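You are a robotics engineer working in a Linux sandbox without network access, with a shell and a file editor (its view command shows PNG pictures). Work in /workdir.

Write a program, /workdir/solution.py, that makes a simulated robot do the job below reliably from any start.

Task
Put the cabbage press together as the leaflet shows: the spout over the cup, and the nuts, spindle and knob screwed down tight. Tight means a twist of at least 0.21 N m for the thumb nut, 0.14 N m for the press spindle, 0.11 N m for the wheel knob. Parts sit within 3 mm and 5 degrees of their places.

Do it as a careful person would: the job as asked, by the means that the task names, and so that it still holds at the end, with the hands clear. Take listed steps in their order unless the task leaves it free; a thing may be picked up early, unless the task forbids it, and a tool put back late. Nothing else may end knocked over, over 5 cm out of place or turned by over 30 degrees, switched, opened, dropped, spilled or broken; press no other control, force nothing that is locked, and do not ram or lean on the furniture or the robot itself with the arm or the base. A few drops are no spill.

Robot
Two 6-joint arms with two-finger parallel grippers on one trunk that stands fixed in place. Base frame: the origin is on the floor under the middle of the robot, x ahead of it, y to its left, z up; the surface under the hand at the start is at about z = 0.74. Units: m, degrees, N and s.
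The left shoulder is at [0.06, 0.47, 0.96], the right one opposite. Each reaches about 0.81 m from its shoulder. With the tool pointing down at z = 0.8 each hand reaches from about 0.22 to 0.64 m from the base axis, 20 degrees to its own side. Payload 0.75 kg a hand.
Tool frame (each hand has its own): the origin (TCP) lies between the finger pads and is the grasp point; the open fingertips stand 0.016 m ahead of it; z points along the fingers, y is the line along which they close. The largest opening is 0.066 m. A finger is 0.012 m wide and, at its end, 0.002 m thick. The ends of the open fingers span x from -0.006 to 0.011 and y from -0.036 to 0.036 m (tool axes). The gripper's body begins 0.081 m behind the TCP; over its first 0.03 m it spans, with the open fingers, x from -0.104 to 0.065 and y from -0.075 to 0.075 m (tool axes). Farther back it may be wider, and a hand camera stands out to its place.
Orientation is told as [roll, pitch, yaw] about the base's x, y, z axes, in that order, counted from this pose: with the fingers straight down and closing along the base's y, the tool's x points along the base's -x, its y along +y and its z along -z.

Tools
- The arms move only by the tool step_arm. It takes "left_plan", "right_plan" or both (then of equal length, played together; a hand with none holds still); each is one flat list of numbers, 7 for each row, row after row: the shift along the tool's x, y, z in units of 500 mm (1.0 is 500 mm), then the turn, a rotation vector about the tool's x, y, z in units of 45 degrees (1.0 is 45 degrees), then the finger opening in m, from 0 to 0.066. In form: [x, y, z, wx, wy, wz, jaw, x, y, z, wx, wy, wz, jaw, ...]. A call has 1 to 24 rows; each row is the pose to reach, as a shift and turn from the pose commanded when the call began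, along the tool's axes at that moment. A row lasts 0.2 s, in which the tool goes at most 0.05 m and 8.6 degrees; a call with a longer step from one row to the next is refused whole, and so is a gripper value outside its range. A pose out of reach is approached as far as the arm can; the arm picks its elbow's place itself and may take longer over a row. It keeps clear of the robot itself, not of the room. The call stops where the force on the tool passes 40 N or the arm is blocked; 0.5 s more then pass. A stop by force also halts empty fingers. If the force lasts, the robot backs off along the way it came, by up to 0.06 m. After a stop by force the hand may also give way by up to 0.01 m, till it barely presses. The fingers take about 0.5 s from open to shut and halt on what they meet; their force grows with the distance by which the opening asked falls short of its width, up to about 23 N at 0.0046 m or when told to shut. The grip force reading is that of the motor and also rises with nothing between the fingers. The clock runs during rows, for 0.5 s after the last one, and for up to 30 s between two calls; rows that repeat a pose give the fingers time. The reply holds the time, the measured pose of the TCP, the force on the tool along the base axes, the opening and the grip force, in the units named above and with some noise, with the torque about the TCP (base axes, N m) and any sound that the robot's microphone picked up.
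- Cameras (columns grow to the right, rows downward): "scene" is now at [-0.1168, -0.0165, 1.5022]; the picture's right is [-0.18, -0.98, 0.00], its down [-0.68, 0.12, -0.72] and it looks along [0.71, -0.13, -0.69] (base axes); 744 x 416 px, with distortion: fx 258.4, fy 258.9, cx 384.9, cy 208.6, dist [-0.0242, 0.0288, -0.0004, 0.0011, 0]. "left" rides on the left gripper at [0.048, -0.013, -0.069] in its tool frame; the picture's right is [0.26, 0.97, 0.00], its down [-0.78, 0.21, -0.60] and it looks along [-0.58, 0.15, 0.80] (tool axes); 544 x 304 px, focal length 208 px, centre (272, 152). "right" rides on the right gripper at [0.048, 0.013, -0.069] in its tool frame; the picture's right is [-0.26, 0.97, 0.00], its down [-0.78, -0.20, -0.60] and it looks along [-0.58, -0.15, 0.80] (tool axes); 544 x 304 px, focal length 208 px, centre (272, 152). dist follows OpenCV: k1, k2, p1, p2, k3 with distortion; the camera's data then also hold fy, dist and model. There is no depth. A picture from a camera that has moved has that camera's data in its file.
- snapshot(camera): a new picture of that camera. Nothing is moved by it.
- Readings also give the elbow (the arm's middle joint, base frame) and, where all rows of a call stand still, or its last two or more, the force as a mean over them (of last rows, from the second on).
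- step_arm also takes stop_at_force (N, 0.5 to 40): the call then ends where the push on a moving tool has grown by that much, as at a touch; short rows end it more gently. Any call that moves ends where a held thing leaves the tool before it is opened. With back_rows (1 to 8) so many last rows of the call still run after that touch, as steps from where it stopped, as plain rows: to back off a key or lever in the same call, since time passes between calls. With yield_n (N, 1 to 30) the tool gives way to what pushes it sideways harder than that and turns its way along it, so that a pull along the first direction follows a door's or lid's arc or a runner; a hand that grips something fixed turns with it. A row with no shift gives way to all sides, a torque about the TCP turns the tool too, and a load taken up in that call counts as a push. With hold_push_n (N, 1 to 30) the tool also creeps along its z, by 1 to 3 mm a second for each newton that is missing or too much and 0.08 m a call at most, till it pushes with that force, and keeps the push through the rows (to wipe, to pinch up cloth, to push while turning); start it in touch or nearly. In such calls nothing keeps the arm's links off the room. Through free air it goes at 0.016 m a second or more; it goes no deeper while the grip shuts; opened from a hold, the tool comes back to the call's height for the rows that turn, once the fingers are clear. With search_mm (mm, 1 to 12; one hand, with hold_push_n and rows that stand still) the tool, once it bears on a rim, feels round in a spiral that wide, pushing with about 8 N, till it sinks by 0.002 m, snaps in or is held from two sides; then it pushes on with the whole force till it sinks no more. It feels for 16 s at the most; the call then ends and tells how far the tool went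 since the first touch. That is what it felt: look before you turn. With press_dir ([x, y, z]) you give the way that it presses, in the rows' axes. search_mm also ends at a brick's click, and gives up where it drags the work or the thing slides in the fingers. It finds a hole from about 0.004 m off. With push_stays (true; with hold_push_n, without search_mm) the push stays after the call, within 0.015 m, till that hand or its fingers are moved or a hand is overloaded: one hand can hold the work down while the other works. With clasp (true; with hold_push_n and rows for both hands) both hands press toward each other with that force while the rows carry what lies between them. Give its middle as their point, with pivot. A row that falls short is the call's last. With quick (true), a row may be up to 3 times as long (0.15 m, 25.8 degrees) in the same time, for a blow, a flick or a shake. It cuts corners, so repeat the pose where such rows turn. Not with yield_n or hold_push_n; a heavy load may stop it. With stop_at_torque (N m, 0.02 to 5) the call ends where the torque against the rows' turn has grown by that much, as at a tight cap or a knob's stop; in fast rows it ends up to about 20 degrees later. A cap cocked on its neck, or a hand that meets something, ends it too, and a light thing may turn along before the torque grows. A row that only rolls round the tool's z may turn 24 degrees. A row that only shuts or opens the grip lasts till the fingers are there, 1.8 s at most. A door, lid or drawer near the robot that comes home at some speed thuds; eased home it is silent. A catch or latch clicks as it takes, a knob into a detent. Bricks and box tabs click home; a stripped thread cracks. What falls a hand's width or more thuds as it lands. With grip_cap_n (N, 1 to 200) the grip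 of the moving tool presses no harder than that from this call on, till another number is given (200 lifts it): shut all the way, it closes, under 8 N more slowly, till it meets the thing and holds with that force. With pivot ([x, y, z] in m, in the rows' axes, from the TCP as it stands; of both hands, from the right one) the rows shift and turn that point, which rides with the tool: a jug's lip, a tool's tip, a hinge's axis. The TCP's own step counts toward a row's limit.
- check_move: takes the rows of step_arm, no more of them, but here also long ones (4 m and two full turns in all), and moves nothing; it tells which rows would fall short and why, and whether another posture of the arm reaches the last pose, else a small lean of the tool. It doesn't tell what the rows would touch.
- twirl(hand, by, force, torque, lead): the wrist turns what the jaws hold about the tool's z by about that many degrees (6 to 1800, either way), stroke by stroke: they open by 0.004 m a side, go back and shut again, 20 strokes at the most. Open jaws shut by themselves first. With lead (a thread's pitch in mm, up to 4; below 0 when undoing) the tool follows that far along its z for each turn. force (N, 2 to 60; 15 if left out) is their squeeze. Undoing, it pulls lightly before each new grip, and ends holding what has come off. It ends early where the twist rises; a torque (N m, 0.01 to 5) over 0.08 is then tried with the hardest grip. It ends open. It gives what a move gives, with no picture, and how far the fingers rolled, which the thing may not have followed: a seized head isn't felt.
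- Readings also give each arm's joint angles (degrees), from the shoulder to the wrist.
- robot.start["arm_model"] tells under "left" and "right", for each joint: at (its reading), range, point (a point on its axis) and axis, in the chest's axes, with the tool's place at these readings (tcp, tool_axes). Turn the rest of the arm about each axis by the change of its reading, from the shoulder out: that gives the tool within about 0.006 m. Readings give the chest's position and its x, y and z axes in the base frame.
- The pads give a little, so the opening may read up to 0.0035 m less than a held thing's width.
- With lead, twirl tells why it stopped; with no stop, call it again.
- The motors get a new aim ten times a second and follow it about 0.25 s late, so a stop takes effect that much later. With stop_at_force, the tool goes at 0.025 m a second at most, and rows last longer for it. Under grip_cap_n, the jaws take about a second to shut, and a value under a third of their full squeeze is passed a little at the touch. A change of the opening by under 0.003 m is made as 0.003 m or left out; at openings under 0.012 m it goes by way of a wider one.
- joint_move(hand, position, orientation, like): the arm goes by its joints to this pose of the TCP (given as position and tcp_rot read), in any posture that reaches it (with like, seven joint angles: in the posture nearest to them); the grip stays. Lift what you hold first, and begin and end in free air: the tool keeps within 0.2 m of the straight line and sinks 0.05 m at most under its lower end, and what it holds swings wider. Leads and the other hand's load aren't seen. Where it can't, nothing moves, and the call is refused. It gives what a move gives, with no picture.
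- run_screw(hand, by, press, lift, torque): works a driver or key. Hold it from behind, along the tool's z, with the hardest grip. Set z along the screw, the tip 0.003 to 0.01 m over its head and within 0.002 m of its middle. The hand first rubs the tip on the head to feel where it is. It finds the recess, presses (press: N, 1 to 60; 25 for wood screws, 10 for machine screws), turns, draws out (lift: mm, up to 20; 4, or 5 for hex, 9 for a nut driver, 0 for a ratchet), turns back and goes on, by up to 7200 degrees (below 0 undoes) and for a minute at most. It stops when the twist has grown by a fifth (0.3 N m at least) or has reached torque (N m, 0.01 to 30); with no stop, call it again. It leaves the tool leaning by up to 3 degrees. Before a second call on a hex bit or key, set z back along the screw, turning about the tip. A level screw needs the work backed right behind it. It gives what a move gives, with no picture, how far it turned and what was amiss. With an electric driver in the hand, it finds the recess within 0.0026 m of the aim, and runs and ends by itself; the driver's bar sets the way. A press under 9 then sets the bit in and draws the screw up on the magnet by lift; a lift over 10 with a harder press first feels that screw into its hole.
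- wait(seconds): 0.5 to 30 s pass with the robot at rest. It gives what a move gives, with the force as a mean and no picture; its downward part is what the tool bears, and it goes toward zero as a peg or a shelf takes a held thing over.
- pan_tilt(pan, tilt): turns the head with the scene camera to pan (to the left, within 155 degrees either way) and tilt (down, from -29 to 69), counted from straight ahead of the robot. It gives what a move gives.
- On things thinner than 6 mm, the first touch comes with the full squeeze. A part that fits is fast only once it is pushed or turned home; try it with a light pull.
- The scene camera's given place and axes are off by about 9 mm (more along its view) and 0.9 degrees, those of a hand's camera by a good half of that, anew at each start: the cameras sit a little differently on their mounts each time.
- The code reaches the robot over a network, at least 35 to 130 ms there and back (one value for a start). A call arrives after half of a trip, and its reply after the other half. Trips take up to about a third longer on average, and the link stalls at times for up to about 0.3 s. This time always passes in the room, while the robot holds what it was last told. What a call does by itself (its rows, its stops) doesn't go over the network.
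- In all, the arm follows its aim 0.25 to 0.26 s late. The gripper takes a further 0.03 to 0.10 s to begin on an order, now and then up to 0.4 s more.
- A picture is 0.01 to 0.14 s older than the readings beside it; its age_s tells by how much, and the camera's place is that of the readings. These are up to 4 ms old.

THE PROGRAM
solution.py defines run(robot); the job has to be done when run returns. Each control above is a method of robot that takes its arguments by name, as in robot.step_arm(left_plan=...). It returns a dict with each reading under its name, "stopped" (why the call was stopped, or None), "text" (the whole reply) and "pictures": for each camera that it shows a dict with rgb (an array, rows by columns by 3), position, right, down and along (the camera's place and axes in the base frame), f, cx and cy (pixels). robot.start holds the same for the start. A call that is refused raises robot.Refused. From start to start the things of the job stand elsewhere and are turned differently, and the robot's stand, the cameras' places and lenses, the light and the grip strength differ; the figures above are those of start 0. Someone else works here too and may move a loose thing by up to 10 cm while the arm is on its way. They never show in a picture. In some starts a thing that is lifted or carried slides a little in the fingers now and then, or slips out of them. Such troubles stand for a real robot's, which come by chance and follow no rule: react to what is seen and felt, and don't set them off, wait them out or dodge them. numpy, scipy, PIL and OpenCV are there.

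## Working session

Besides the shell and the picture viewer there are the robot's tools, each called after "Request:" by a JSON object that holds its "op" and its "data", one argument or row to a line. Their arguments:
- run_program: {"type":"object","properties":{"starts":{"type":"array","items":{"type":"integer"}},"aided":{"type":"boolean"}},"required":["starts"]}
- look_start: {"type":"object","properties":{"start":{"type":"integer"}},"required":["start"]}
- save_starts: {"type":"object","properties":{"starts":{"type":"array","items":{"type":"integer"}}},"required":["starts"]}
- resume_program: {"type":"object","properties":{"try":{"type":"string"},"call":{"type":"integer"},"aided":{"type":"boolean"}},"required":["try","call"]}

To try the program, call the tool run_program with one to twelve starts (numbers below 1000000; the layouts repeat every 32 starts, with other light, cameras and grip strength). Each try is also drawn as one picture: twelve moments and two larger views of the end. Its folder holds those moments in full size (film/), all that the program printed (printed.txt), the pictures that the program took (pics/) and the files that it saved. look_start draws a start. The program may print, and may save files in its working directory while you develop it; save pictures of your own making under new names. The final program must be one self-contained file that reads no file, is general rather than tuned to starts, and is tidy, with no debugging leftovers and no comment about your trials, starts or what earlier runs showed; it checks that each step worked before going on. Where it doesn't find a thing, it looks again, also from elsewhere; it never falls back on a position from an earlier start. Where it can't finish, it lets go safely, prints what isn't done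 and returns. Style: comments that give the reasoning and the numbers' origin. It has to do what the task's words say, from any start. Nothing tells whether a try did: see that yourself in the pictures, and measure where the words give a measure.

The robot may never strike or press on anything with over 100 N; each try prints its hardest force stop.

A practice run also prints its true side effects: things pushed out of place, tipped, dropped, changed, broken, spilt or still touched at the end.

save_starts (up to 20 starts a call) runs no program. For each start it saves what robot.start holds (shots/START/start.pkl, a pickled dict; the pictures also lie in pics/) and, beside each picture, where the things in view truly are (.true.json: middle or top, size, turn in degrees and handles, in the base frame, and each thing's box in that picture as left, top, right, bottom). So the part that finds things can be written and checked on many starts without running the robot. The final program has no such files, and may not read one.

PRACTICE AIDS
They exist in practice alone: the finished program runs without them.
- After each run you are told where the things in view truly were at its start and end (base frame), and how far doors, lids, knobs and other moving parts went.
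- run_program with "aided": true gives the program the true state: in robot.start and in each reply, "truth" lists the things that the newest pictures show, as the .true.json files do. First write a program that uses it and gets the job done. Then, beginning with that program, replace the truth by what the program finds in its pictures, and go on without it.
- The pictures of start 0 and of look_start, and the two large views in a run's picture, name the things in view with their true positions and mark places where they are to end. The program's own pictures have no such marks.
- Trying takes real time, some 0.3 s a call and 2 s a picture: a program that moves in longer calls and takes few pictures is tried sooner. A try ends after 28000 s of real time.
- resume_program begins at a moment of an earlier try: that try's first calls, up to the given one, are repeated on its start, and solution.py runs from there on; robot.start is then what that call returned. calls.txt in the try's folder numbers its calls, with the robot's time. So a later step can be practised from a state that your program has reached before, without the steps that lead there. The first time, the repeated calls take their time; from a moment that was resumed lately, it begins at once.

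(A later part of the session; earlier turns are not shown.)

```bash
cd /workdir; cat src/a_geometry.py src/b_chain.py src/d_shapes.py
```

```text
from collections import namedtuple

import cv2
import numpy as np
from scipy.ndimage import map_coordinates
from scipy.spatial import cKDTree
from scipy.spatial.transform import Rotation

# ----------------------------------------------------------------------------
# Geometry. Lengths are in m, a pose is a 4 x 4 matrix in the robot's base frame.
# ----------------------------------------------------------------------------

MM = 0.001
DEG = np.pi / 180
EX, EY, EZ = np.eye(3)
TABLE = 0.74                             # height of the work surface, from the task


def unit(v):
    return v / (np.linalg.norm(v, axis=-1, keepdims=True) + 1e-12)


def size(v):
    return float(np.linalg.norm(v))


def wrap(angle):
    return (angle + np.pi) % (2 * np.pi) - np.pi


def turn(vector):
    """The rotation matrix of a rotation vector."""
    return cv2.Rodrigues(np.asarray(vector, float))[0]


def turn_of(matrix):
    return Rotation.from_matrix(matrix[:3, :3]).as_rotvec()


def pose(place=(0, 0, 0), axes=np.eye(3)):
    T = np.zeros(np.broadcast_shapes(np.shape(place)[:-1], np.shape(axes)[:-2]) + (4, 4))
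    T[..., :3, :3], T[..., :3, 3], T[..., 3, 3] = axes, place, 1
    return T


def inverse(T):
    return pose(-T[:3, :3].T @ T[:3, 3], T[:3, :3].T)


def carry(T, points):
    return np.asarray(points) @ T[:3, :3].T + T[:3, 3]


def nudged(T, step):
    """T shifted by step[:3] and turned by step[3:] about its own origin, in outer axes."""
    return pose(T[:3, 3] + step[:3], turn(step[3:]) @ T[:3, :3])


def shifted(T, shift):
    return pose(T[..., :3, 3] + shift, T[..., :3, :3])


def step_between(A, B):
    """The step for which nudged(A, step) is B."""
    return np.r_[B[:3, 3] - A[:3, 3], turn_of(B[:3, :3] @ A[:3, :3].T)]


def passed_on(A, B):
    """The matrix that turns a nudge of pose A into that of pose B, which is fixed to it."""
    M = np.eye(6)
    M[:3, 3:] = np.cross(np.eye(3), B[:3, 3] - A[:3, 3]).T
    return M


def both(R):
    """The matrix that turns both halves of a nudge into other axes."""
    return np.kron(np.eye(2), R)


def doubt(shift, tilt):
    """The covariance of a nudge, from its deviations in mm and degrees."""
    return np.diag(np.r_[np.ones(3) * shift * MM, np.ones(3) * tilt * DEG] ** 2)


def standing(x, y, yaw=0.0, z=TABLE):
    return pose((x, y, z), turn(yaw * EZ))


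def yaw_of(T):
    return np.arctan2(T[1, 0], T[0, 0])


def lean_of(T):
    return np.arccos(np.clip(T[2, 2], -1, 1))


def slab(start, way, low, high):
    """The stretch of each ray that lies between two parallel planes."""
    way = np.where(np.abs(way) < 1e-9, 1e-9, way)
    a, b = (low - start) / way, (high - start) / way
    return np.minimum(a, b), np.maximum(a, b)


class Round:
    """A cylinder, cone or tube about its z axis; the measures are given in mm.

    edges names the outlines that show well in pictures: t top rim, b bottom rim,
    i and j top and bottom rim of the bore, s the two flanks.
    """

    def __init__(self, stuff, radius, z0, z1, edges='tbs', bore=0, top=None, at=(0, 0), axes=np.eye(3)):
        self.stuff, self.edges = stuff, edges
        self.r0, self.r1, self.bore = radius * MM, (top or radius) * MM, bore * MM
        self.z0, self.z1 = z0 * MM, z1 * MM
        self.frame = pose(np.r_[at, 0, 0][:3] * MM, axes)

    def outline(self, eye, spacing):
        """Points on the edges and flanks as seen from eye, each with its tangent."""
        rims = dict(t=(self.r1, self.z1), b=(self.r0, self.z0), i=(self.bore, self.z1), j=(self.bore, self.z0))
        for kind in self.edges:
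            if kind in rims:
                r, z = rims[kind]
                a = np.linspace(0, 2 * np.pi, int(np.clip(2 * np.pi * r / spacing, 12, 90)), endpoint=False)
                yield np.c_[r * np.cos(a), r * np.sin(a), z + 0 * a], np.c_[-np.sin(a), np.cos(a), 0 * a]
                continue
            slope = (self.r1 - self.r0) / (self.z1 - self.z0)
            ratio = (self.r0 + slope * (eye[2] - self.z0)) / (size(eye[:2]) + 1e-9)
            if abs(ratio) < 1:
                n = int(np.clip((self.z1 - self.z0) / spacing, 3, 40))
                z = self.z0 + (np.arange(n) + 0.5) / n * (self.z1 - self.z0)
                for a in np.arctan2(eye[1], eye[0]) + np.array([1, -1]) * np.arccos(ratio):
                    out = np.array([np.cos(a), np.sin(a), 0])
                    yield (np.outer(self.r0 + slope * (z - self.z0), out) + np.outer(z, EZ),
                           np.tile(unit(slope * out + EZ), (n, 1)))

    def cast(self, eye, rays):
        """How far each ray goes till it meets the solid, and the number of the face met."""
        def within(r, slope):
            r_eye, r_way = r + slope * (eye[2] - self.z0), slope * rays[:, 2]
            a = np.maximum(rays[:, 0] ** 2 + rays[:, 1] ** 2 - r_way ** 2, 1e-9)
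            b = rays[:, :2] @ eye[:2] - r_eye * r_way
            d = b * b - a * (eye[:2] @ eye[:2] - r_eye ** 2)
            root = np.sqrt(np.abs(d))
            return np.where(d > 0, (-b - root) / a, np.inf), np.where(d > 0, (-b + root) / a, -np.inf)

        near, far = slab(eye[2], rays[:, 2], self.z0, self.z1)
        enter, leave = within(self.r0, (self.r1 - self.r0) / (self.z1 - self.z0))
        face, near, far = (enter > near).astype(int), np.maximum(near, enter), np.minimum(far, leave)
        if self.bore:
            enter, leave = within(self.bore, 0)
            hollow = (near > enter) & (near < leave)
            face, near = np.where(hollow, 2, face), np.where(hollow, leave, near)
        return np.where((near < far) & (near > 0), near, np.inf), face

    def distance(self, points):
        r = np.hypot(points[..., 0], points[..., 1])
        across = np.maximum(r - max(self.r0, self.r1), self.bore - r if self.bore else -1)
        along = np.maximum(self.z0 - points[..., 2], points[..., 2] - self.z1)
        return np.hypot(np.maximum(across, 0), np.maximum(along, 0)) + np.minimum(np.maximum(across, along), 0)


class Block:
    """A box, given in mm; edges as for Round, with s for the upright ones."""

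    def __init__(self, stuff, xs, ys, zs, edges='tbs', axes=np.eye(3)):
        self.stuff, self.edges, self.frame = stuff, edges, pose(axes=axes)
        self.low, self.high = np.array([xs, ys, zs]).T * MM

    def outline(self, eye, spacing):
        (x0, y0, z0), (x1, y1, z1) = self.low, self.high
        ring = [(x0, y0), (x1, y0), (x1, y1), (x0, y1)]
        for a, b in zip(ring, ring[1:] + ring[:1]):
            lines = dict(t=((*a, z1), (*b, z1)), b=((*a, z0), (*b, z0)), s=((*a, z0), (*a, z1)))
            for p, q in (np.array(lines[kind]) for kind in self.edges):
                n = int(np.clip(size(q - p) / spacing, 2, 40))
                yield p + np.outer((np.arange(n) + 1) / (n + 1), q - p), np.tile(unit(q - p), (n, 1))

    def cast(self, eye, rays):
        near, far = slab(eye, rays, self.low, self.high)
        face, near, far = near.argmax(1), near.max(1), far.min(1)
        return np.where((near < far) & (near > 0), near, np.inf), face

    def distance(self, points):
        out = np.maximum(self.low - points, points - self.high)
        return np.linalg.norm(np.maximum(out, 0), axis=-1) + np.minimum(out.max(-1), 0)


class Wedge:
    """The solid between two level rectangles, each given as (x0, x1, y0, y1, z) in mm."""

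    def __init__(self, stuff, foot, tip, edges=True):
        self.stuff, self.frame = stuff, np.eye(4)
        foot, tip = (np.array([(x0, y0, z), (x1, y0, z), (x1, y1, z), (x0, y1, z)]) * MM
                     for x0, x1, y0, y1, z in (foot, tip))
        self.lines = [*zip(foot, tip), *zip(tip, np.roll(tip, 1, 0))] if edges else []
        self.normals = np.vstack([unit(np.cross(np.roll(foot, -1, 0) - foot, tip - foot)), -EZ, EZ])
        self.levels = (self.normals * np.vstack([foot, foot[0], tip[0]])).sum(1)
        self.corners = foot, tip

    def outline(self, eye, spacing):
        for p, q in self.lines:
            n = int(np.clip(size(q - p) / spacing, 1, 25))
            yield p + np.outer((np.arange(n) + 1) / (n + 1), q - p), np.tile(unit(q - p), (n, 1))

    def cast(self, eye, rays):
        closing = rays @ self.normals.T
        way = (self.levels - self.normals @ eye) / np.where(np.abs(closing) < 1e-9, 1e-9, closing)
        enter, far = np.where(closing < 0, way, -np.inf), np.where(closing >= 0, way, np.inf).min(1)
        near = enter.max(1)
        return np.where((near < far) & (near > 0), near, np.inf), enter.argmax(1)

    def distance(self, points):
        return (points @ self.normals.T - self.levels).max(-1)
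from rec import S, note, note_call, note_picture, note_fit, note_aim, note_survey, checkpoint, truth_of  #dev
from a_geometry import *

# ----------------------------------------------------------------------------
# The arms' kinematics, as robot.start["arm_model"] gives them. Joints, in radians:
# waist, shoulder, elbow, forearm roll, wrist pitch, wrist roll. All functions take
# one posture or an array of them.
# ----------------------------------------------------------------------------

HANDS = ('left', 'right')
OTHER = dict(left='right', right='left')
SHOULDER = dict(left=np.array([0.06, 0.47, 0.96]), right=np.array([0.06, -0.47, 0.96]))
UPPER_ARM, FOREARM, HAND = np.array([0.0595, 0, 0.3]), 0.3, 0.1997
REACH = size(UPPER_ARM) + FOREARM                                  # shoulder to wrist, stretched
# Inside the joints' ranges by more than their offsets; the wrist stays bent one way, so it never flips.
JOINT_LOW = np.array([-120, -60, 0, -85, 17, -166]) * DEG
JOINT_HIGH = np.array([120, 67, 150, 85, 120, 166]) * DEG
FINGERS_DOWN = np.diag([-1.0, 1.0, -1.0])


def about(axis, angles):
    """Rotation matrices about the x, y or z axis (0, 1, 2)."""
    c, s = np.cos(angles), np.sin(angles)
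    i, j = (axis + 1) % 3, (axis + 2) % 3
    R = np.zeros(np.shape(angles) + (3, 3))
    R[..., axis, axis], R[..., i, i], R[..., j, j], R[..., j, i], R[..., i, j] = 1, c, c, s, -s
    return R


def aimed(heading, tilt, roll=0.0):
    """Tool axes with the fingers tilted from straight down toward a heading."""
    return about(2, heading) @ about(1, -np.asarray(tilt)) @ FINGERS_DOWN @ about(2, roll)


def heading_to(hand, point):
    way = point - SHOULDER[hand]
    return np.arctan2(way[..., 1], way[..., 0])


def range_to(hand, point):
    return np.linalg.norm(point[..., :2] - SHOULDER[hand][:2], axis=-1)


def links(hand, q):
    """The poses of upper arm, forearm, rolled forearm, wrist and tool."""
    waist = about(2, q[..., 0])
    upper, fore = waist @ about(1, q[..., 1]), waist @ about(1, q[..., 1] + q[..., 2])
    rolled = fore @ about(2, q[..., 3])
    bent = rolled @ about(1, q[..., 4])
    elbow = SHOULDER[hand] + upper @ UPPER_ARM
    wrist = elbow + FOREARM * fore[..., 2]
    return (pose(SHOULDER[hand], upper), pose(elbow, fore), pose(wrist, rolled), pose(wrist, bent),
            pose(wrist + HAND * bent[..., 2], bent @ about(2, q[..., 5])))


def tool_at(hand, q):
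    return links(hand, q)[-1]


def joints_for(hand, T):
    """The joints for a tool pose, and the reach that is left over (below 0: out of reach or range)."""
    wrist = T[..., :3, 3] - HAND * T[..., :3, 2] - SHOULDER[hand]
    far, upper, crook = np.linalg.norm(wrist, axis=-1), size(UPPER_ARM), np.arctan2(*UPPER_ARM[::2])
    bend = np.arccos(np.clip((far ** 2 - upper ** 2 - FOREARM ** 2) / (2 * upper * FOREARM), -1, 1))
    waist = np.arctan2(wrist[..., 1], wrist[..., 0])
    rise = (np.arctan2(np.hypot(wrist[..., 0], wrist[..., 1]), wrist[..., 2])
            - np.arctan2(FOREARM * np.sin(bend), upper + FOREARM * np.cos(bend)))
    M = np.swapaxes(about(2, waist) @ about(1, rise + bend), -1, -2) @ T[..., :3, :3]
    q = np.stack([waist, rise - crook, bend + crook, np.arctan2(M[..., 1, 2], M[..., 0, 2]),
                  np.arccos(np.clip(M[..., 2, 2], -1, 1)), np.arctan2(M[..., 2, 1], -M[..., 2, 0])], -1)
    inside = np.minimum(q - JOINT_LOW, JOINT_HIGH - q).min(-1)
    return q, np.where(inside > 0, REACH - far, np.minimum(inside, REACH - far))


def jacobian(hand, q):
    """The tool's nudge for a small turn of each joint."""
    upper, fore, rolled, bent, tool = links(hand, q)
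    axes = np.array([EZ, upper[:3, 1], fore[:3, 1], fore[:3, 2], rolled[:3, 1], bent[:3, 2]])
    levers = tool[:3, 3] - np.array([T[:3, 3] for T in (upper, upper, fore, fore, bent, bent)])
    return np.vstack([np.cross(axes, levers).T, axes.T])


def read_pose(reading, hand):
    axes = Rotation.from_euler('xyz', reading[hand + '_tcp_rot'], degrees=True).as_matrix() @ FINGERS_DOWN
    return pose(reading[hand + '_position'], axes)
from b_chain import *
from c_pictures import *

# ----------------------------------------------------------------------------
# Shapes, in mm, as measured in close-up pictures. A part's origin is the middle of its
# foot, with z up as it sits in the press.
# ----------------------------------------------------------------------------

ROD_Y, RING_X = 85, -78                  # from the pedestal's axis, with x away from the robot
ALONG_X = about(1, np.pi / 2)
SHAPES = dict(
    base=[Block('green', (-111.5, 59.3), (-104.4, 104.4), (3, 12.4)),
          Round('green', 45.3, 12.4, 45.6, top=40),
          Round('steel', 27.3, 12.4, 17.9, 'ti', bore=24.1, at=(RING_X, 0)),
          *[Round('steel', 3.6, 12.4, 152, 's', at=(0, y)) for y in (-ROD_Y, ROD_Y)],
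          *[Round('steel', 3.3, 152, 167, 'ts', at=(0, y)) for y in (-ROD_Y, ROD_Y)]],
    cup=[Round('white', 22.5, 1, 26, 'tis', bore=20.1, top=23.7), Round('white', 20.1, 0, 3, '')],
    pan=[Round('steel', 60, 3, 30, 'tis', bore=57.4), Round('steel', 57.4, 0, 8, ''),
         Round('steel', 42.4, 8, 13.3, 't'), Round('steel', 4, 60, 79, 'ts', at=(0, 0, 8), axes=ALONG_X)],
    basket=[Round('wood', 48.3, 1, 62, 'tijs', bore=43.6)],
    plunger=[Round('wood', 42.1, 1, 8.7), Round('steel', 10.3, 8.7, 65, 'ts')],
    sleeve=[Round('steel', 9.9, 0, 121, 'tbis', bore=4.6)],
    beam=[Block('green', (-103, 103), (-15.9, 15.9), (0.5, 16)),
          *[Round('hole', r, 15.9, 16.05, 't', at=(x, 0)) for x, r in ((-ROD_Y, 3.9), (0, 6.3), (ROD_Y, 3.9))]],
    nut=[Round('brass', 14.6, 4.9, 15, 'tbsi', bore=4.5), Round('brass', 9, 0, 4.9, '')],
    spindle=[Round('steel', 6.6, 0.5, 40, 'bs'), Round('brass', 13.6, 40, 55), Round('steel', 3.4, 55, 81.5, 'ts')],
    wheel=[Round('red', 45.8, 2.6, 10.1, 'tbijs', bore=37.8), Round('red', 11.9, 0, 14, 'ti', bore=4.2),
           *[Round('red', 3.2, 12, 38, 's', at=(0, 0, 6.5), axes=about(2, a * DEG) @ ALONG_X) for a in (0, 120, 240)]],
    knob=[Round('black', 12.6, 0.5, 17.9), Round('black', 12.6, 17.9, 23, 'ts', top=7.9)],
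    board=[Block('wood', (-84.7, 84.7), (-29.6, 29.6), (0, 11.3)), Round('wood', 14, 11.3, 36, 'ti', bore=7.1, at=(55, 0))],
    leaflet=[Block('paper', (0, 1), (-210, 210), (0, 305), axes=about(1, 30 * DEG))])


BY_WALL = ('pan', 'basket', 'wheel')       # too wide for the fingers, so held by the wall or rim


def kind_of(name):
    return name.split()[0]


def finger(side):
    """One finger of the shut gripper: its tapered end, whose edges show well, and its root."""
    def level(x0, x1, inner, outer, z):
        return (x0, x1, *sorted((side * inner, side * outer)), z)
    return [Wedge('finger', level(-15.4, 16.6, 3.8, 19.9, -25), level(-1.35, 8.95, 0, 0.1, 15.5)),
            Wedge('finger', level(-27, 35, 6, 25, -58), level(-16, 19, 3.8, 21, -25), edges=False),
            Wedge('finger', level(-22, 28, 6, 26, -81), level(-27, 35, 6, 25, -58), edges=False)]


FINGERS = {side: finger(side) for side in (1, -1)}
RAIL = Block('black', (-25, 25), (-75, 75), (-102, -81), '')
MOTOR = Block('black', (-28, 28), (-32, 32), (-165, -102), '')
CAMERA = Block('black', (25, 65), (-28, 28), (-98, -66), '')
BRACKET = Block('black', (-104, -25), (-24, 24), (-150, -81), '')
WRIST, LOWER_ARM, UPPER = Round('black', 38, -30, 60, ''), Round('black', 38, -300, 0, ''), Round('black', 45, 0, 300, '')
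PLATFORM = Block('black', (-300, 175), (-700, 700), (500, 835), '')      # what the arms stand on


def finger_balls():
    """Balls that fill the +y finger, with its pad; a row is x, y, z and radius."""
    zs = (-75, -58, -40, -25, -14, -5, 2, 7, 11, 14.5)
    low, high = np.interp(zs, (-58, -25, 0, 16), (-27, -16, -7, -6)), np.interp(zs, (-58, -25, 16), (35, 19, 9.5))
    inner, outer = np.interp(zs, (-58, -25, -5), (6, 3.8, 0)), np.interp(zs, (-58, -25, 16), (26, 20.5, 2))
    return np.array([(x, (a + b) / 2, z, (b - a) / 2) for z, x0, x1, a, b in zip(zs, low, high, inner, outer)
                     for x in np.linspace(x0 + (b - a) / 2, x1 - (b - a) / 2, 4)]) * MM


def block_balls(block, radius):
    grid = [np.linspace(a + 0.7 * radius, b - 0.7 * radius, max(round((b - a) / (1.5 * radius)), 1))
            for a, b in zip(block.low, block.high)]
    return np.array([(x, y, z, radius) for x in grid[0] for y in grid[1] for z in grid[2]])


def skin_balls(kind, pitch=11 * MM):
    """Balls that cover a part's surface."""
    grid = np.stack(np.meshgrid(*[np.arange(-20, 26) * pitch] * 3), -1).reshape(-1, 3)
    off = np.min([solid.distance(carry(inverse(solid.frame), grid)) for solid in SHAPES[kind]], 0)
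    near = np.abs(off) < 0.5 * pitch
    return np.c_[grid[near], np.maximum(1 * MM - off[near], 0)]


FINGER_BALLS = finger_balls()
BODY_BALLS = np.vstack([block_balls(RAIL, 17 * MM), block_balls(MOTOR, 24 * MM),
                        block_balls(CAMERA, 16 * MM), block_balls(BRACKET, 19 * MM)])
SKIN = {kind: skin_balls(kind) for kind in SHAPES}
# The middle and radius of a ball round each part.
MIDDLE = {kind: (balls[:, :3].min(0) + balls[:, :3].max(0)) / 2 for kind, balls in SKIN.items()}
BOUND = {kind: np.linalg.norm(balls[:, :3] - MIDDLE[kind], axis=1).max() + 8 * MM for kind, balls in SKIN.items()}
```

```bash
cd /workdir; cat src/c_pictures.py src/e_world.py src/f_sight.py
```

```text
from a_geometry import *

# ----------------------------------------------------------------------------
# Pictures: finding the edges that a part's model foretells.
# ----------------------------------------------------------------------------

# Tint of each stuff as (red - green, yellow - blue) over brightness, with the table as grey.
TINT = dict(green=(-0.12, 0.05), red=(0.30, 0.15), brass=(0.09, 0.30), wood=(0.08, 0.14))
# Which of two grey stuffs is the brighter, where that does not depend on reflections.
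SHADE = dict(black=-1, finger=-1, hole=-1, table=0, green=0, red=0, brass=0, wood=0)


def tint_of(rgb):
    r, g, b = np.moveaxis(rgb, -1, 0)
    return np.stack([r - g, (r + g) / 2 - b], -1) / (r + g + b + 0.1)[..., None]


class Picture:
    """One camera picture with its lens model."""

    def __init__(self, shot, balance=(1, 1, 1)):
        self.rgb = (shot['rgb'] * np.asarray(balance) / 255).astype(np.float32)
        self.focal = np.array([shot['f'], shot.get('fy', shot['f'])])
        self.centre = np.array([shot['cx'], shot['cy']]) - 0.5      # pixel centres are whole numbers
        self.dist = np.array(shot.get('dist', np.zeros(5)), float)
        self.extent = np.array(self.rgb.shape[1::-1])
        u, _, v = np.linalg.svd(np.array([shot['right'], shot['down'], shot['along']]).T)
        self.told = pose(shot['position'], u @ v)
        self.maps = {}

    def pixels(self, points):
        """Where points, given in the camera's axes, show."""
        xy = np.clip(points[..., :2] / np.maximum(points[..., 2:], 1e-3), -3, 3)
        if self.dist.any():
            k1, k2, p1, p2, k3 = self.dist
            x, y = xy[..., :1], xy[..., 1:]
            rr = x * x + y * y
            xy = xy * (1 + rr * (k1 + rr * (k2 + rr * k3))) + np.concatenate(
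                [2 * p1 * x * y + p2 * (rr + 2 * x * x), p1 * (rr + 2 * y * y) + 2 * p2 * x * y], -1)
        return xy * self.focal + self.centre

    def rays(self, pixels):
        """Unit rays through pixels, in the camera's axes."""
        xy = (pixels - self.centre) / self.focal
        for _ in range(6 if self.dist.any() else 0):
            xy = xy + 0.8 * (pixels - self.pixels(np.c_[xy, np.ones(len(xy))])) / self.focal
        return unit(np.c_[xy, np.ones(len(xy))])

    def inside(self, pixels, border=3):
        return np.all((pixels > border) & (pixels < self.extent - 1 - border), -1)

    def sample(self, pixels, image=None):
        image = self.rgb if image is None else image
        return np.stack([map_coordinates(image[..., k], [pixels[..., 1], pixels[..., 0]], order=1, mode='nearest')
                         for k in range(image.shape[2])], -1)

    def slopes(self, blur):
        """Gradients along x and y of the two tints and of log brightness, at one scale."""
        if blur not in self.maps:
            soft = cv2.GaussianBlur(self.rgb, (0, 0), 0.7)
            layers = cv2.GaussianBlur(np.dstack([tint_of(soft), np.log(soft.mean(2) + 0.06)]), (0, 0), blur)
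            gain = 2.5 * np.hypot(blur, 1.0)                       # a step of 1 then peaks at about 1
            self.maps[blur] = np.concatenate([np.gradient(layers, axis=a) for a in (1, 0)], -1) * gain
        return self.maps[blur]

    def likeness(self, stuff):
        """For each pixel, from 0 to 1: how well its colour suits a stuff, against the table round it."""
        if 'table' not in self.maps:
            small = cv2.resize(np.clip(self.rgb * 255, 0, 255).astype(np.uint8), None, fx=0.25, fy=0.25, interpolation=cv2.INTER_AREA)
            around = cv2.resize(cv2.medianBlur(small, 25), tuple(self.extent)).astype(np.float32) / 255
            own = tint_of(around)
            tint = tint_of(cv2.GaussianBlur(self.rgb, (0, 0), 0.6)) - own * (np.linalg.norm(own, axis=2, keepdims=True) < 0.035)
            light, strength = self.rgb.mean(2) / (around.mean(2) + 0.02), np.linalg.norm(tint, axis=2)
            grey, dark = np.exp(-(strength / 0.05) ** 2), np.clip((0.65 - light) / 0.25, 0, 1)
            self.maps.update(table=grey * (1 - dark), white=grey * (1 - dark), paper=grey * (1 - dark), black=grey ** 0.3 * dark,
                             steel=0.3 + 0.7 * grey, hole=0.5 + 0.5 * dark, finger=0.5 + 0.5 * dark)
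            for name, hue in TINT.items():
                aside = np.arccos(np.clip(tint @ unit(np.array(hue)) / (strength + 1e-6), -1, 1))
                self.maps[name] = np.tanh(strength / (0.3 * size(hue))) * np.exp(-(aside / (35 * DEG)) ** 2)
        return self.maps[stuff]


def first_hits(solids, eye, rays):
    """For each ray the distance to the nearest of the (solid, pose) pairs, its index and face."""
    depth, which, face = np.full(len(rays), np.inf), np.full(len(rays), -1), np.zeros(len(rays), int)
    for k, (solid, T) in enumerate(solids):
        d, f = solid.cast(carry(inverse(T), eye), rays @ T[:3, :3])
        nearer = d < depth
        depth[nearer], which[nearer], face[nearer] = d[nearer], k, f[nearer]
    return depth, which, face


class Edges:
    """The visible edge points of some solids, and what should lie on their two sides."""

    def __init__(self, picture, camera, own, others=(), spacing=5.0):
        self.picture, eye, to_camera = picture, camera[:3, 3], inverse(camera)
        points, tangents, lines, owners = [np.zeros((0, 3))], [np.zeros((0, 3))], [], []
        for k, (solid, T) in enumerate(own):
            step = spacing * max(size(T[:3, 3] - eye), 0.06) / picture.focal[0]
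            for p, t in solid.outline(carry(inverse(T), eye), step):
                lines += [len(points)] * len(p)
                owners += [k] * len(p)
                points.append(carry(T, p))
                tangents.append(t @ T[:3, :3].T)
        points, tangents = np.vstack(points), np.vstack(tangents)
        local = carry(to_camera, points)
        at = picture.pixels(local)
        along = picture.pixels(carry(to_camera, points + 1e-4 * tangents)) - at
        # Lines seen nearly end-on are thinned out, so that the points lie evenly in the picture.
        gone = np.cumsum(np.minimum(np.linalg.norm(np.diff(at, axis=0, prepend=at[:1]), axis=1), spacing)) // (0.8 * spacing)
        keep = (local[:, 2] > 0.015) & picture.inside(at) & (np.diff(gone, prepend=-1) > 0)
        points, at, normal = points[keep], at[keep], unit(along[keep])[:, ::-1] * [1, -1]
        lines, owners = np.array(lines, int)[keep], np.array(owners, int)[keep]

        # An edge shows if nothing hides it and the rays just beside it meet different faces.
        solids, reach = [*own, *others], np.linalg.norm(points - eye, axis=1)
        rays = picture.rays(np.vstack([at, at - normal, at + normal, at - 3 * normal, at + 3 * normal]))
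        depth, which, face = (a.reshape(5, -1) for a in first_hits(solids, eye, rays @ camera[:3, :3].T))
        flank = np.array([k < len(own) and isinstance(s, Round) for k, (s, _) in enumerate(solids)] + [False])
        grazing = (which[1] != which[2]) & flank[which[0]] & (which[0] == owners) & (face[0] == 1)
        seen = depth[0] > reach - np.where(grazing, 4 * MM, 1.5 * MM)
        seen &= (which[1] != which[2]) | (face[1] != face[2])
        seen &= (which[1] == owners) | (which[2] == owners)
        seen &= np.all((which < len(own)) | (depth > reach - 3 * MM), 0)
        stuffs = np.array([s.stuff for s, _ in solids] + ['table'], object)[which[1:3]]
        bored = np.array([0 < getattr(s, 'bore', 0) < 7 * MM for s, _ in solids] + [False])
        stuffs[bored[which[1:3]] & (face[1:3] == 2)] = 'hole'
        self.points, self.at, self.normal = points[seen], at[seen], normal[seen]
        self.lines, self.owners = lines[seen], owners[seen]
        self.stuffs = stuffs[:, seen]
        sides = list(zip(*self.stuffs))
        self.tint = np.array([np.subtract(TINT.get(b, (0, 0)), TINT.get(a, (0, 0))) * ('hole' not in (a, b))
                              for a, b in sides]).reshape(-1, 2)
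        self.shade = np.array([SHADE[b] - SHADE[a] if a in SHADE and b in SHADE else 0 for a, b in sides])
        self.tinted = np.linalg.norm(self.tint, axis=1) > 0.05
        # Bare steel mirrors what is round it, so its upright faces often show no edge.
        mirror = (stuffs == 'steel') & (face[1:3] > 0)
        self.clear = np.where(mirror.any(0), 0.5, 1.0)[seen]

    def __len__(self):
        return len(self.points)

    def agreement(self, tint, shade):
        """From 0 to 1: how well steps in tint and log brightness suit each edge. Last axis: the edges."""
        by_tint = np.tanh(np.maximum((tint * unit(self.tint)).sum(-1), 0) / 0.06)
        by_shade = np.tanh(np.where(self.shade == 0, np.abs(shade), np.maximum(shade * self.shade, 0)) / 0.25)
        return np.where(self.tinted, by_tint, np.maximum(by_shade, 0.7 * np.tanh(
            np.linalg.norm(tint, axis=-1) / 0.1) * (self.shade == 0)))

    def support(self, pixels, blur):
        """Mean agreement of the edges for many trial places at once (trials x edges x 2)."""
        u = np.clip(np.rint(pixels).astype(int), 0, self.picture.extent - 1)
        g = self.picture.slopes(blur)[u[..., 1], u[..., 0]]
        across = g[..., :3] * self.normal[:, :1] + g[..., 3:] * self.normal[:, 1:]
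        along = g[..., :3] * self.normal[:, 1:] - g[..., 3:] * self.normal[:, :1]
        across = np.sign(across) * np.maximum(np.abs(across) - np.abs(along), 0)
        weight = np.where(self.tinted, 1.0, 0.6)
        return self.agreement(across[..., :2], across[..., 2]) @ weight / weight.sum()

    def colours(self, pixels):
        """How well the colours beside the edges suit the stuffs, each stuff counting alike, for many trial places."""
        beside = np.clip(np.rint(pixels[..., None, :, :] + np.multiply.outer((-1.5, 1.5), self.normal)).astype(int), 0, self.picture.extent - 1)
        spots = {stuff: beside[..., self.stuffs == stuff, :] for stuff in set(self.stuffs.flat) if (self.stuffs == stuff).mean() > 0.08}
        return np.prod([self.picture.likeness(stuff)[u[..., 1], u[..., 0]].mean(-1) for stuff, u in spots.items()], 0)

    def measure(self, spread):
        """For each edge point, where the picture's edge lies along the normal (px) and how surely."""
        n = int(np.ceil(2.5 * spread + 2.5)) * 2
        offsets = np.arange(-n, n + 1) / 2
        line = self.at + offsets[:, None, None] * self.normal
        aside = self.normal[:, ::-1] * [1, -1]
        colour = sum(self.picture.sample(line + k * aside) for k in (-1, 0, 1)) / 3
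        steep = np.linalg.norm(colour[4:-2] - colour[2:-4], axis=-1)
        before, after = colour[:-6], colour[6:]
        sure = self.agreement(tint_of(after) - tint_of(before),
                              np.log((after.mean(-1) + 0.06) / (before.mean(-1) + 0.06)))
        sure = (sure * np.tanh(steep / 0.04))[1:-1] * (steep[1:-1] >= steep[:-2]) * (steep[1:-1] > steep[2:])
        bend = np.minimum(steep[:-2] - 2 * steep[1:-1] + steep[2:], -1e-6)
        place = offsets[4:-4, None] + np.clip((steep[:-2] - steep[2:]) / bend / 4, -0.5, 0.5)
        best = (sure * np.exp(-0.5 * (place / spread) ** 2)).argmax(0), np.arange(len(self))
        return place[best], sure[best]

    def motion(self, camera, origin):
        """How the pixels move (edges x 2 x 6) as the solids are nudged about origin."""
        to_camera = inverse(camera)
        flow = np.stack([self.picture.pixels(carry(to_camera, self.points + 1e-5 * e)) - self.at
                         for e in np.eye(3)], -1) / 1e-5
        return np.concatenate([flow, np.cross((self.points - origin)[:, None], flow)], -1)


def sweep(edges, motion, covariance, random):
    """The likeliest nudge of the solids, by ever narrower clouds of trials drawn from covariance."""
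    values, vectors = np.linalg.eigh(covariance)
    root = vectors * np.sqrt(np.maximum(values, 0))
    flow = motion @ root
    mean, cloud = np.zeros(6), np.eye(6) * 1.3
    for count in (2500, 800, 600, 400, 400):
        width = np.sqrt(((flow @ cloud) ** 2).sum((1, 2)).mean())
        blur = 4 if width > 14 else 2 if width > 4 else 1
        trials = mean + np.r_[np.zeros((1, 6)), random.normal(size=(count, 6))] @ cloud.T
        score = edges.support(edges.at + np.einsum('eij,tj->tei', flow, trials), blur)
        elite = trials[np.argsort(0.004 * (trials ** 2).sum(1) - score)[:max(count // 80, 10)]]
        mean = elite[0]
        cloud = np.linalg.cholesky(0.5 * np.cov(elite.T) + 0.08 * cloud @ cloud.T)
    return root @ mean
from d_shapes import *

# ----------------------------------------------------------------------------
# What is known: one Kalman filter over the arms' errors, the cameras' mounts and the parts.
# ----------------------------------------------------------------------------

# The tool lies some mm and some degrees off its reading; nearly all of that is a fixed
# offset of each joint. The rest, the slop, changes over about a hand's breadth of travel.
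SLOP, SLOP_TRAVEL = doubt(0.6, 0.2), 0.15
MODEL_ERROR = doubt(0.15, 0.25)          # no picture places a part better than its shape is known
Guess = namedtuple('Guess', 'cov step', defaults=[np.zeros((6, 6)), np.zeros(6)])        # of how a part has moved unseen


class World:
    """A tree of frames. Each has a pose in its parent's frame and six rows of the covariance."""

    def __init__(self, start):
        self.poses, self.parents, self.rows, self.cov = {}, {}, {}, np.zeros((0, 0))
        self.joints, self.offsets, self.slop, self.opening = {}, {}, {}, {}
        self.lost, self.random = set(), np.random.default_rng(0)       # lost: parts whose place is not known
        for hand in HANDS:
            tool = read_pose(start, hand)
            self.joints[hand], self.offsets[hand], self.slop[hand] = joints_for(hand, tool)[0], np.zeros(6), np.zeros(6)
            back = np.linalg.inv(jacobian(hand, np.array([0, 20, 70, 0, 90, 0]) * DEG))
            self.reserve(hand + ' offsets', back @ doubt(4, 3) @ back.T + np.eye(6) * (0.4 * DEG) ** 2)
            self.reserve(hand, SLOP)
            self.add(hand + ' camera', inverse(tool) @ Picture(start['pictures'][hand]).told, doubt(4.5, 0.5), hand)
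        self.update(start)

    def reserve(self, name, cov):
        if name not in self.rows:
            self.rows[name] = slice(len(self.cov), len(self.cov) + 6)
            self.cov = np.pad(self.cov, (0, 6))
        rows = self.rows[name]
        self.cov[rows], self.cov[:, rows] = 0, 0
        self.cov[rows, rows] = cov

    def add(self, name, T, cov, parent=None):
        self.reserve(name, cov)
        self.poses[name], self.parents[name] = T, parent

    def forget(self, name):
        self.poses.pop(name, None)
        self.lost.discard(name)

    def swap(self, one, other):
        for table in (self.poses, self.parents, self.rows):
            table[one], table[other] = table[other], table[one]

    def update(self, reading):
        """Follow the arms' readings."""
        for hand in HANDS:
            tool, rows = read_pose(reading, hand), self.rows[hand]
            step = step_between(tool_at(hand, self.joints[hand]), tool)
            kept = np.exp(-(size(step[:3]) + 0.1 * size(step[3:])) / SLOP_TRAVEL)
            self.slop[hand] *= kept
            self.cov[rows] *= kept
            self.cov[:, rows] *= kept
            self.cov[rows, rows] += (1 - kept ** 2) * SLOP
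            self.joints[hand], self.opening[hand] = joints_for(hand, tool)[0], reading[hand + '_gripper_width']

    def posture(self, hand):
        return self.joints[hand] + self.offsets[hand]

    def at(self, name):
        """The best guess of a frame's true pose."""
        if name in HANDS:
            return nudged(tool_at(name, self.posture(name)), self.slop[name])
        return np.eye(4) if name is None else self.at(self.parents[name]) @ self.poses[name]

    def leverage(self, name):
        """How a frame is nudged by each of the filter's unknowns."""
        J = np.zeros((6, len(self.cov)))
        if name in HANDS:
            J[:, self.rows[name + ' offsets']], J[:, self.rows[name]] = jacobian(name, self.posture(name)), np.eye(6)
        elif name is not None:
            above = self.at(self.parents[name])
            J = passed_on(above, self.at(name)) @ self.leverage(self.parents[name])
            J[:, self.rows[name]] += both(above[:3, :3])
        return J

    def relative(self, name, other):
        """The same, as seen from another frame."""
        return self.leverage(name) - passed_on(self.at(other), self.at(name)) @ self.leverage(other)

    def spread(self, name, other=None):
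        J = self.relative(name, other)
        return J @ self.cov @ J.T

    def attach(self, name, parent):
        """From now on the part rides with that parent."""
        change = np.eye(len(self.cov))
        change[self.rows[name]] = both(self.at(parent)[:3, :3].T) @ self.relative(name, parent)
        self.cov = change @ self.cov @ change.T
        self.poses[name], self.parents[name] = inverse(self.at(parent)) @ self.at(name), parent

    def drop(self, name):
        self.attach(name, None)
        self.lost.add(name)

    def loosen(self, name, cov, step=np.zeros(6)):
        """The part has moved by about that step; both are in the base frame's axes."""
        inner = both(self.at(self.parents[name])[:3, :3].T)
        self.cov[self.rows[name], self.rows[name]] += inner @ cov @ inner.T
        self.poses[name] = nudged(self.poses[name], inner @ step)

    def absorb(self, J, weight, pull):
        """Take in a measurement of J @ unknowns, given by its weight matrix and weighted value."""
        gain = self.cov @ J.T @ np.linalg.inv(np.eye(len(J)) + weight @ J @ self.cov @ J.T)
        change = gain @ pull
        self.cov -= gain @ weight @ J @ self.cov
        self.cov = (self.cov + self.cov.T) / 2
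        for hand in HANDS:
            self.offsets[hand] += change[self.rows[hand + ' offsets']]
            self.slop[hand] += change[self.rows[hand]]
        for name, T in self.poses.items():
            self.poses[name] = nudged(T, change[self.rows[name]])

    def assume(self, name, other, T, ways, deviations):
        """Contact tells that the part lies at pose T, seen from other, along the given nudges."""
        ways, weight = np.atleast_2d(ways), np.diag(np.asarray(deviations, float) ** -2)
        self.absorb(ways @ self.relative(name, other), weight, weight @ ways @ step_between(self.at(name), T))

    def play(self, name, shift, tilt):
        """The covariance of a held part's slide in the fingers; the deviations are in the tool's axes."""
        pads = self.at(self.parents[name]) @ pose(0.008 * EZ)
        M = passed_on(pads, self.at(name)) @ both(pads[:3, :3])
        return M @ doubt(np.array(shift), np.array(tilt)) @ M.T

    def guesses(self, name):
        """How a part may have moved unseen: a held one slides down or swings, a standing one is pushed or rolls."""
        if self.parents[name] in HANDS:
            swing = 6 if kind_of(name) in BY_WALL else 0.5
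            cov = self.play(name, (3, 0.5, 3), (swing, 6, swing / 2)) + doubt(3 * EZ, 0)
            return [Guess(cov, -drop * MM * np.eye(6)[2]) for drop in (0, 12, 24)]
        askew = lean_of(self.at(name)) > 3 * DEG
        return [Guess(doubt(np.array([5, 5, 2 if askew else 0.3]), np.array([4, 4, 6] if askew else [0.2, 0.2, 4])))]

    def parts(self):
        return [name for name in self.poses if kind_of(name) in SHAPES and not {name, self.parents[name]} & self.lost]

    def held(self, hand):
        return next((name for name in self.parts() if self.parents[name] == hand), None)

    def solids(self, name, T=None):
        """(solid, pose) pairs of a part, or of a hand's fingers."""
        T = self.at(name) if T is None else T
        if name in HANDS:
            return [(solid, T @ pose(side * EY * self.opening[name] / 2)) for side in FINGERS for solid in FINGERS[side]]
        return [(solid, T @ solid.frame) for solid in SHAPES[kind_of(name)]]

    def scenery(self, eye, name):
        """All else that may hide a thing or lie behind it."""
        pairs = [pair for other in [*self.parts(), *HANDS] if other != name for pair in self.solids(other)]
        for hand in HANDS:
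            if self.parents[eye] != hand:
                upper, _, rolled, bent, tool = links(hand, self.posture(hand))
                pairs += [(UPPER, upper @ pose(axes=about(1, np.arctan2(*UPPER_ARM[::2])))), (LOWER_ARM, rolled),
                          (WRIST, bent), *[(block, tool) for block in (RAIL, MOTOR, CAMERA, BRACKET)]]
        return pairs + [(PLATFORM, np.eye(4))]
from e_world import *

# ----------------------------------------------------------------------------
# Fitting a known part to a picture.
# ----------------------------------------------------------------------------


class Fit:
    """A part's shape fitted to one picture, starting from where the filter expects it and a guess."""

    def __init__(self, world, eye, picture, name, guess=Guess()):
        self.world, self.eye, self.picture, self.name, self.guess = world, eye, picture, name, guess
        self.camera, self.expected = world.at(eye), nudged(world.at(name), guess.step)
        self.prior = world.spread(name, eye) + MODEL_ERROR + guess.cov
        self.others = world.scenery(eye, name)
        self.step, self.quality, self.count = np.zeros(6), 0.0, 0

    def edges(self, spacing):
        T = nudged(self.expected, self.step)
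        edges = Edges(self.picture, self.camera, self.world.solids(self.name, T), self.others, spacing)
        return edges, edges.motion(self.camera, T[:3, 3])

    def run(self):
        prior = self.prior
        for _ in range(3):
            edges, motion = self.edges(6)
            if len(edges) < 10:
                return self
            across = np.einsum('ei,eij->ej', edges.normal, motion)
            blur = np.sqrt(np.mean(np.einsum('ei,ij,ej->e', across, prior, across)))
            if blur < 1.6:
                break
            self.step += sweep(edges, motion, prior, self.world.random)
            prior = prior * min(0.1, (3 / blur) ** 2)
        for spreads in ((2.5, 2.0), (1.5, 1.2, 1.0)):
            edges, motion = self.edges(3)
            if len(edges) < 15:
                return self
            across, built = np.einsum('ei,eij->ej', edges.normal, motion), self.step.copy()
            base = edges.at
            for spread in spreads:
                edges.at = base + motion @ (self.step - built)
                off, sure = edges.measure(spread)
                weight = sure / (1 + (off / (0.6 * spread)) ** 2) ** 2
                self.weight = across.T @ (across * weight[:, None]) / 0.8 ** 2
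                self.pull = across.T @ (weight * off) / 0.8 ** 2 + self.weight @ self.step
                self.step = self.prior @ np.linalg.solve(np.eye(6) + self.weight @ self.prior, self.pull)
        self.shown, self.matched = edges, sure * np.exp(-off ** 2 / 2)
        self.quality, self.count = float(self.matched.sum() / edges.clear.sum()), len(edges)
        self.surprise = float(self.step @ np.linalg.solve(self.prior, self.step))  #dev
        return self

    def result(self):
        return nudged(self.expected, self.step)

    def detail(self, first):
        """The quality for the shape's solids from that one on."""
        mine = self.shown.owners >= first
        return self.matched[mine].sum() / max(self.shown.clear[mine].sum(), 8)

    def colours(self):
        return self.shown.colours(self.shown.at)

    def absorb(self):
        if self.guess.cov.any():
            self.world.loosen(self.name, *self.guess)
        damp = np.linalg.inv(np.eye(6) + self.weight @ MODEL_ERROR)
        self.world.absorb(self.world.relative(self.name, self.eye), damp @ self.weight, damp @ self.pull)
```

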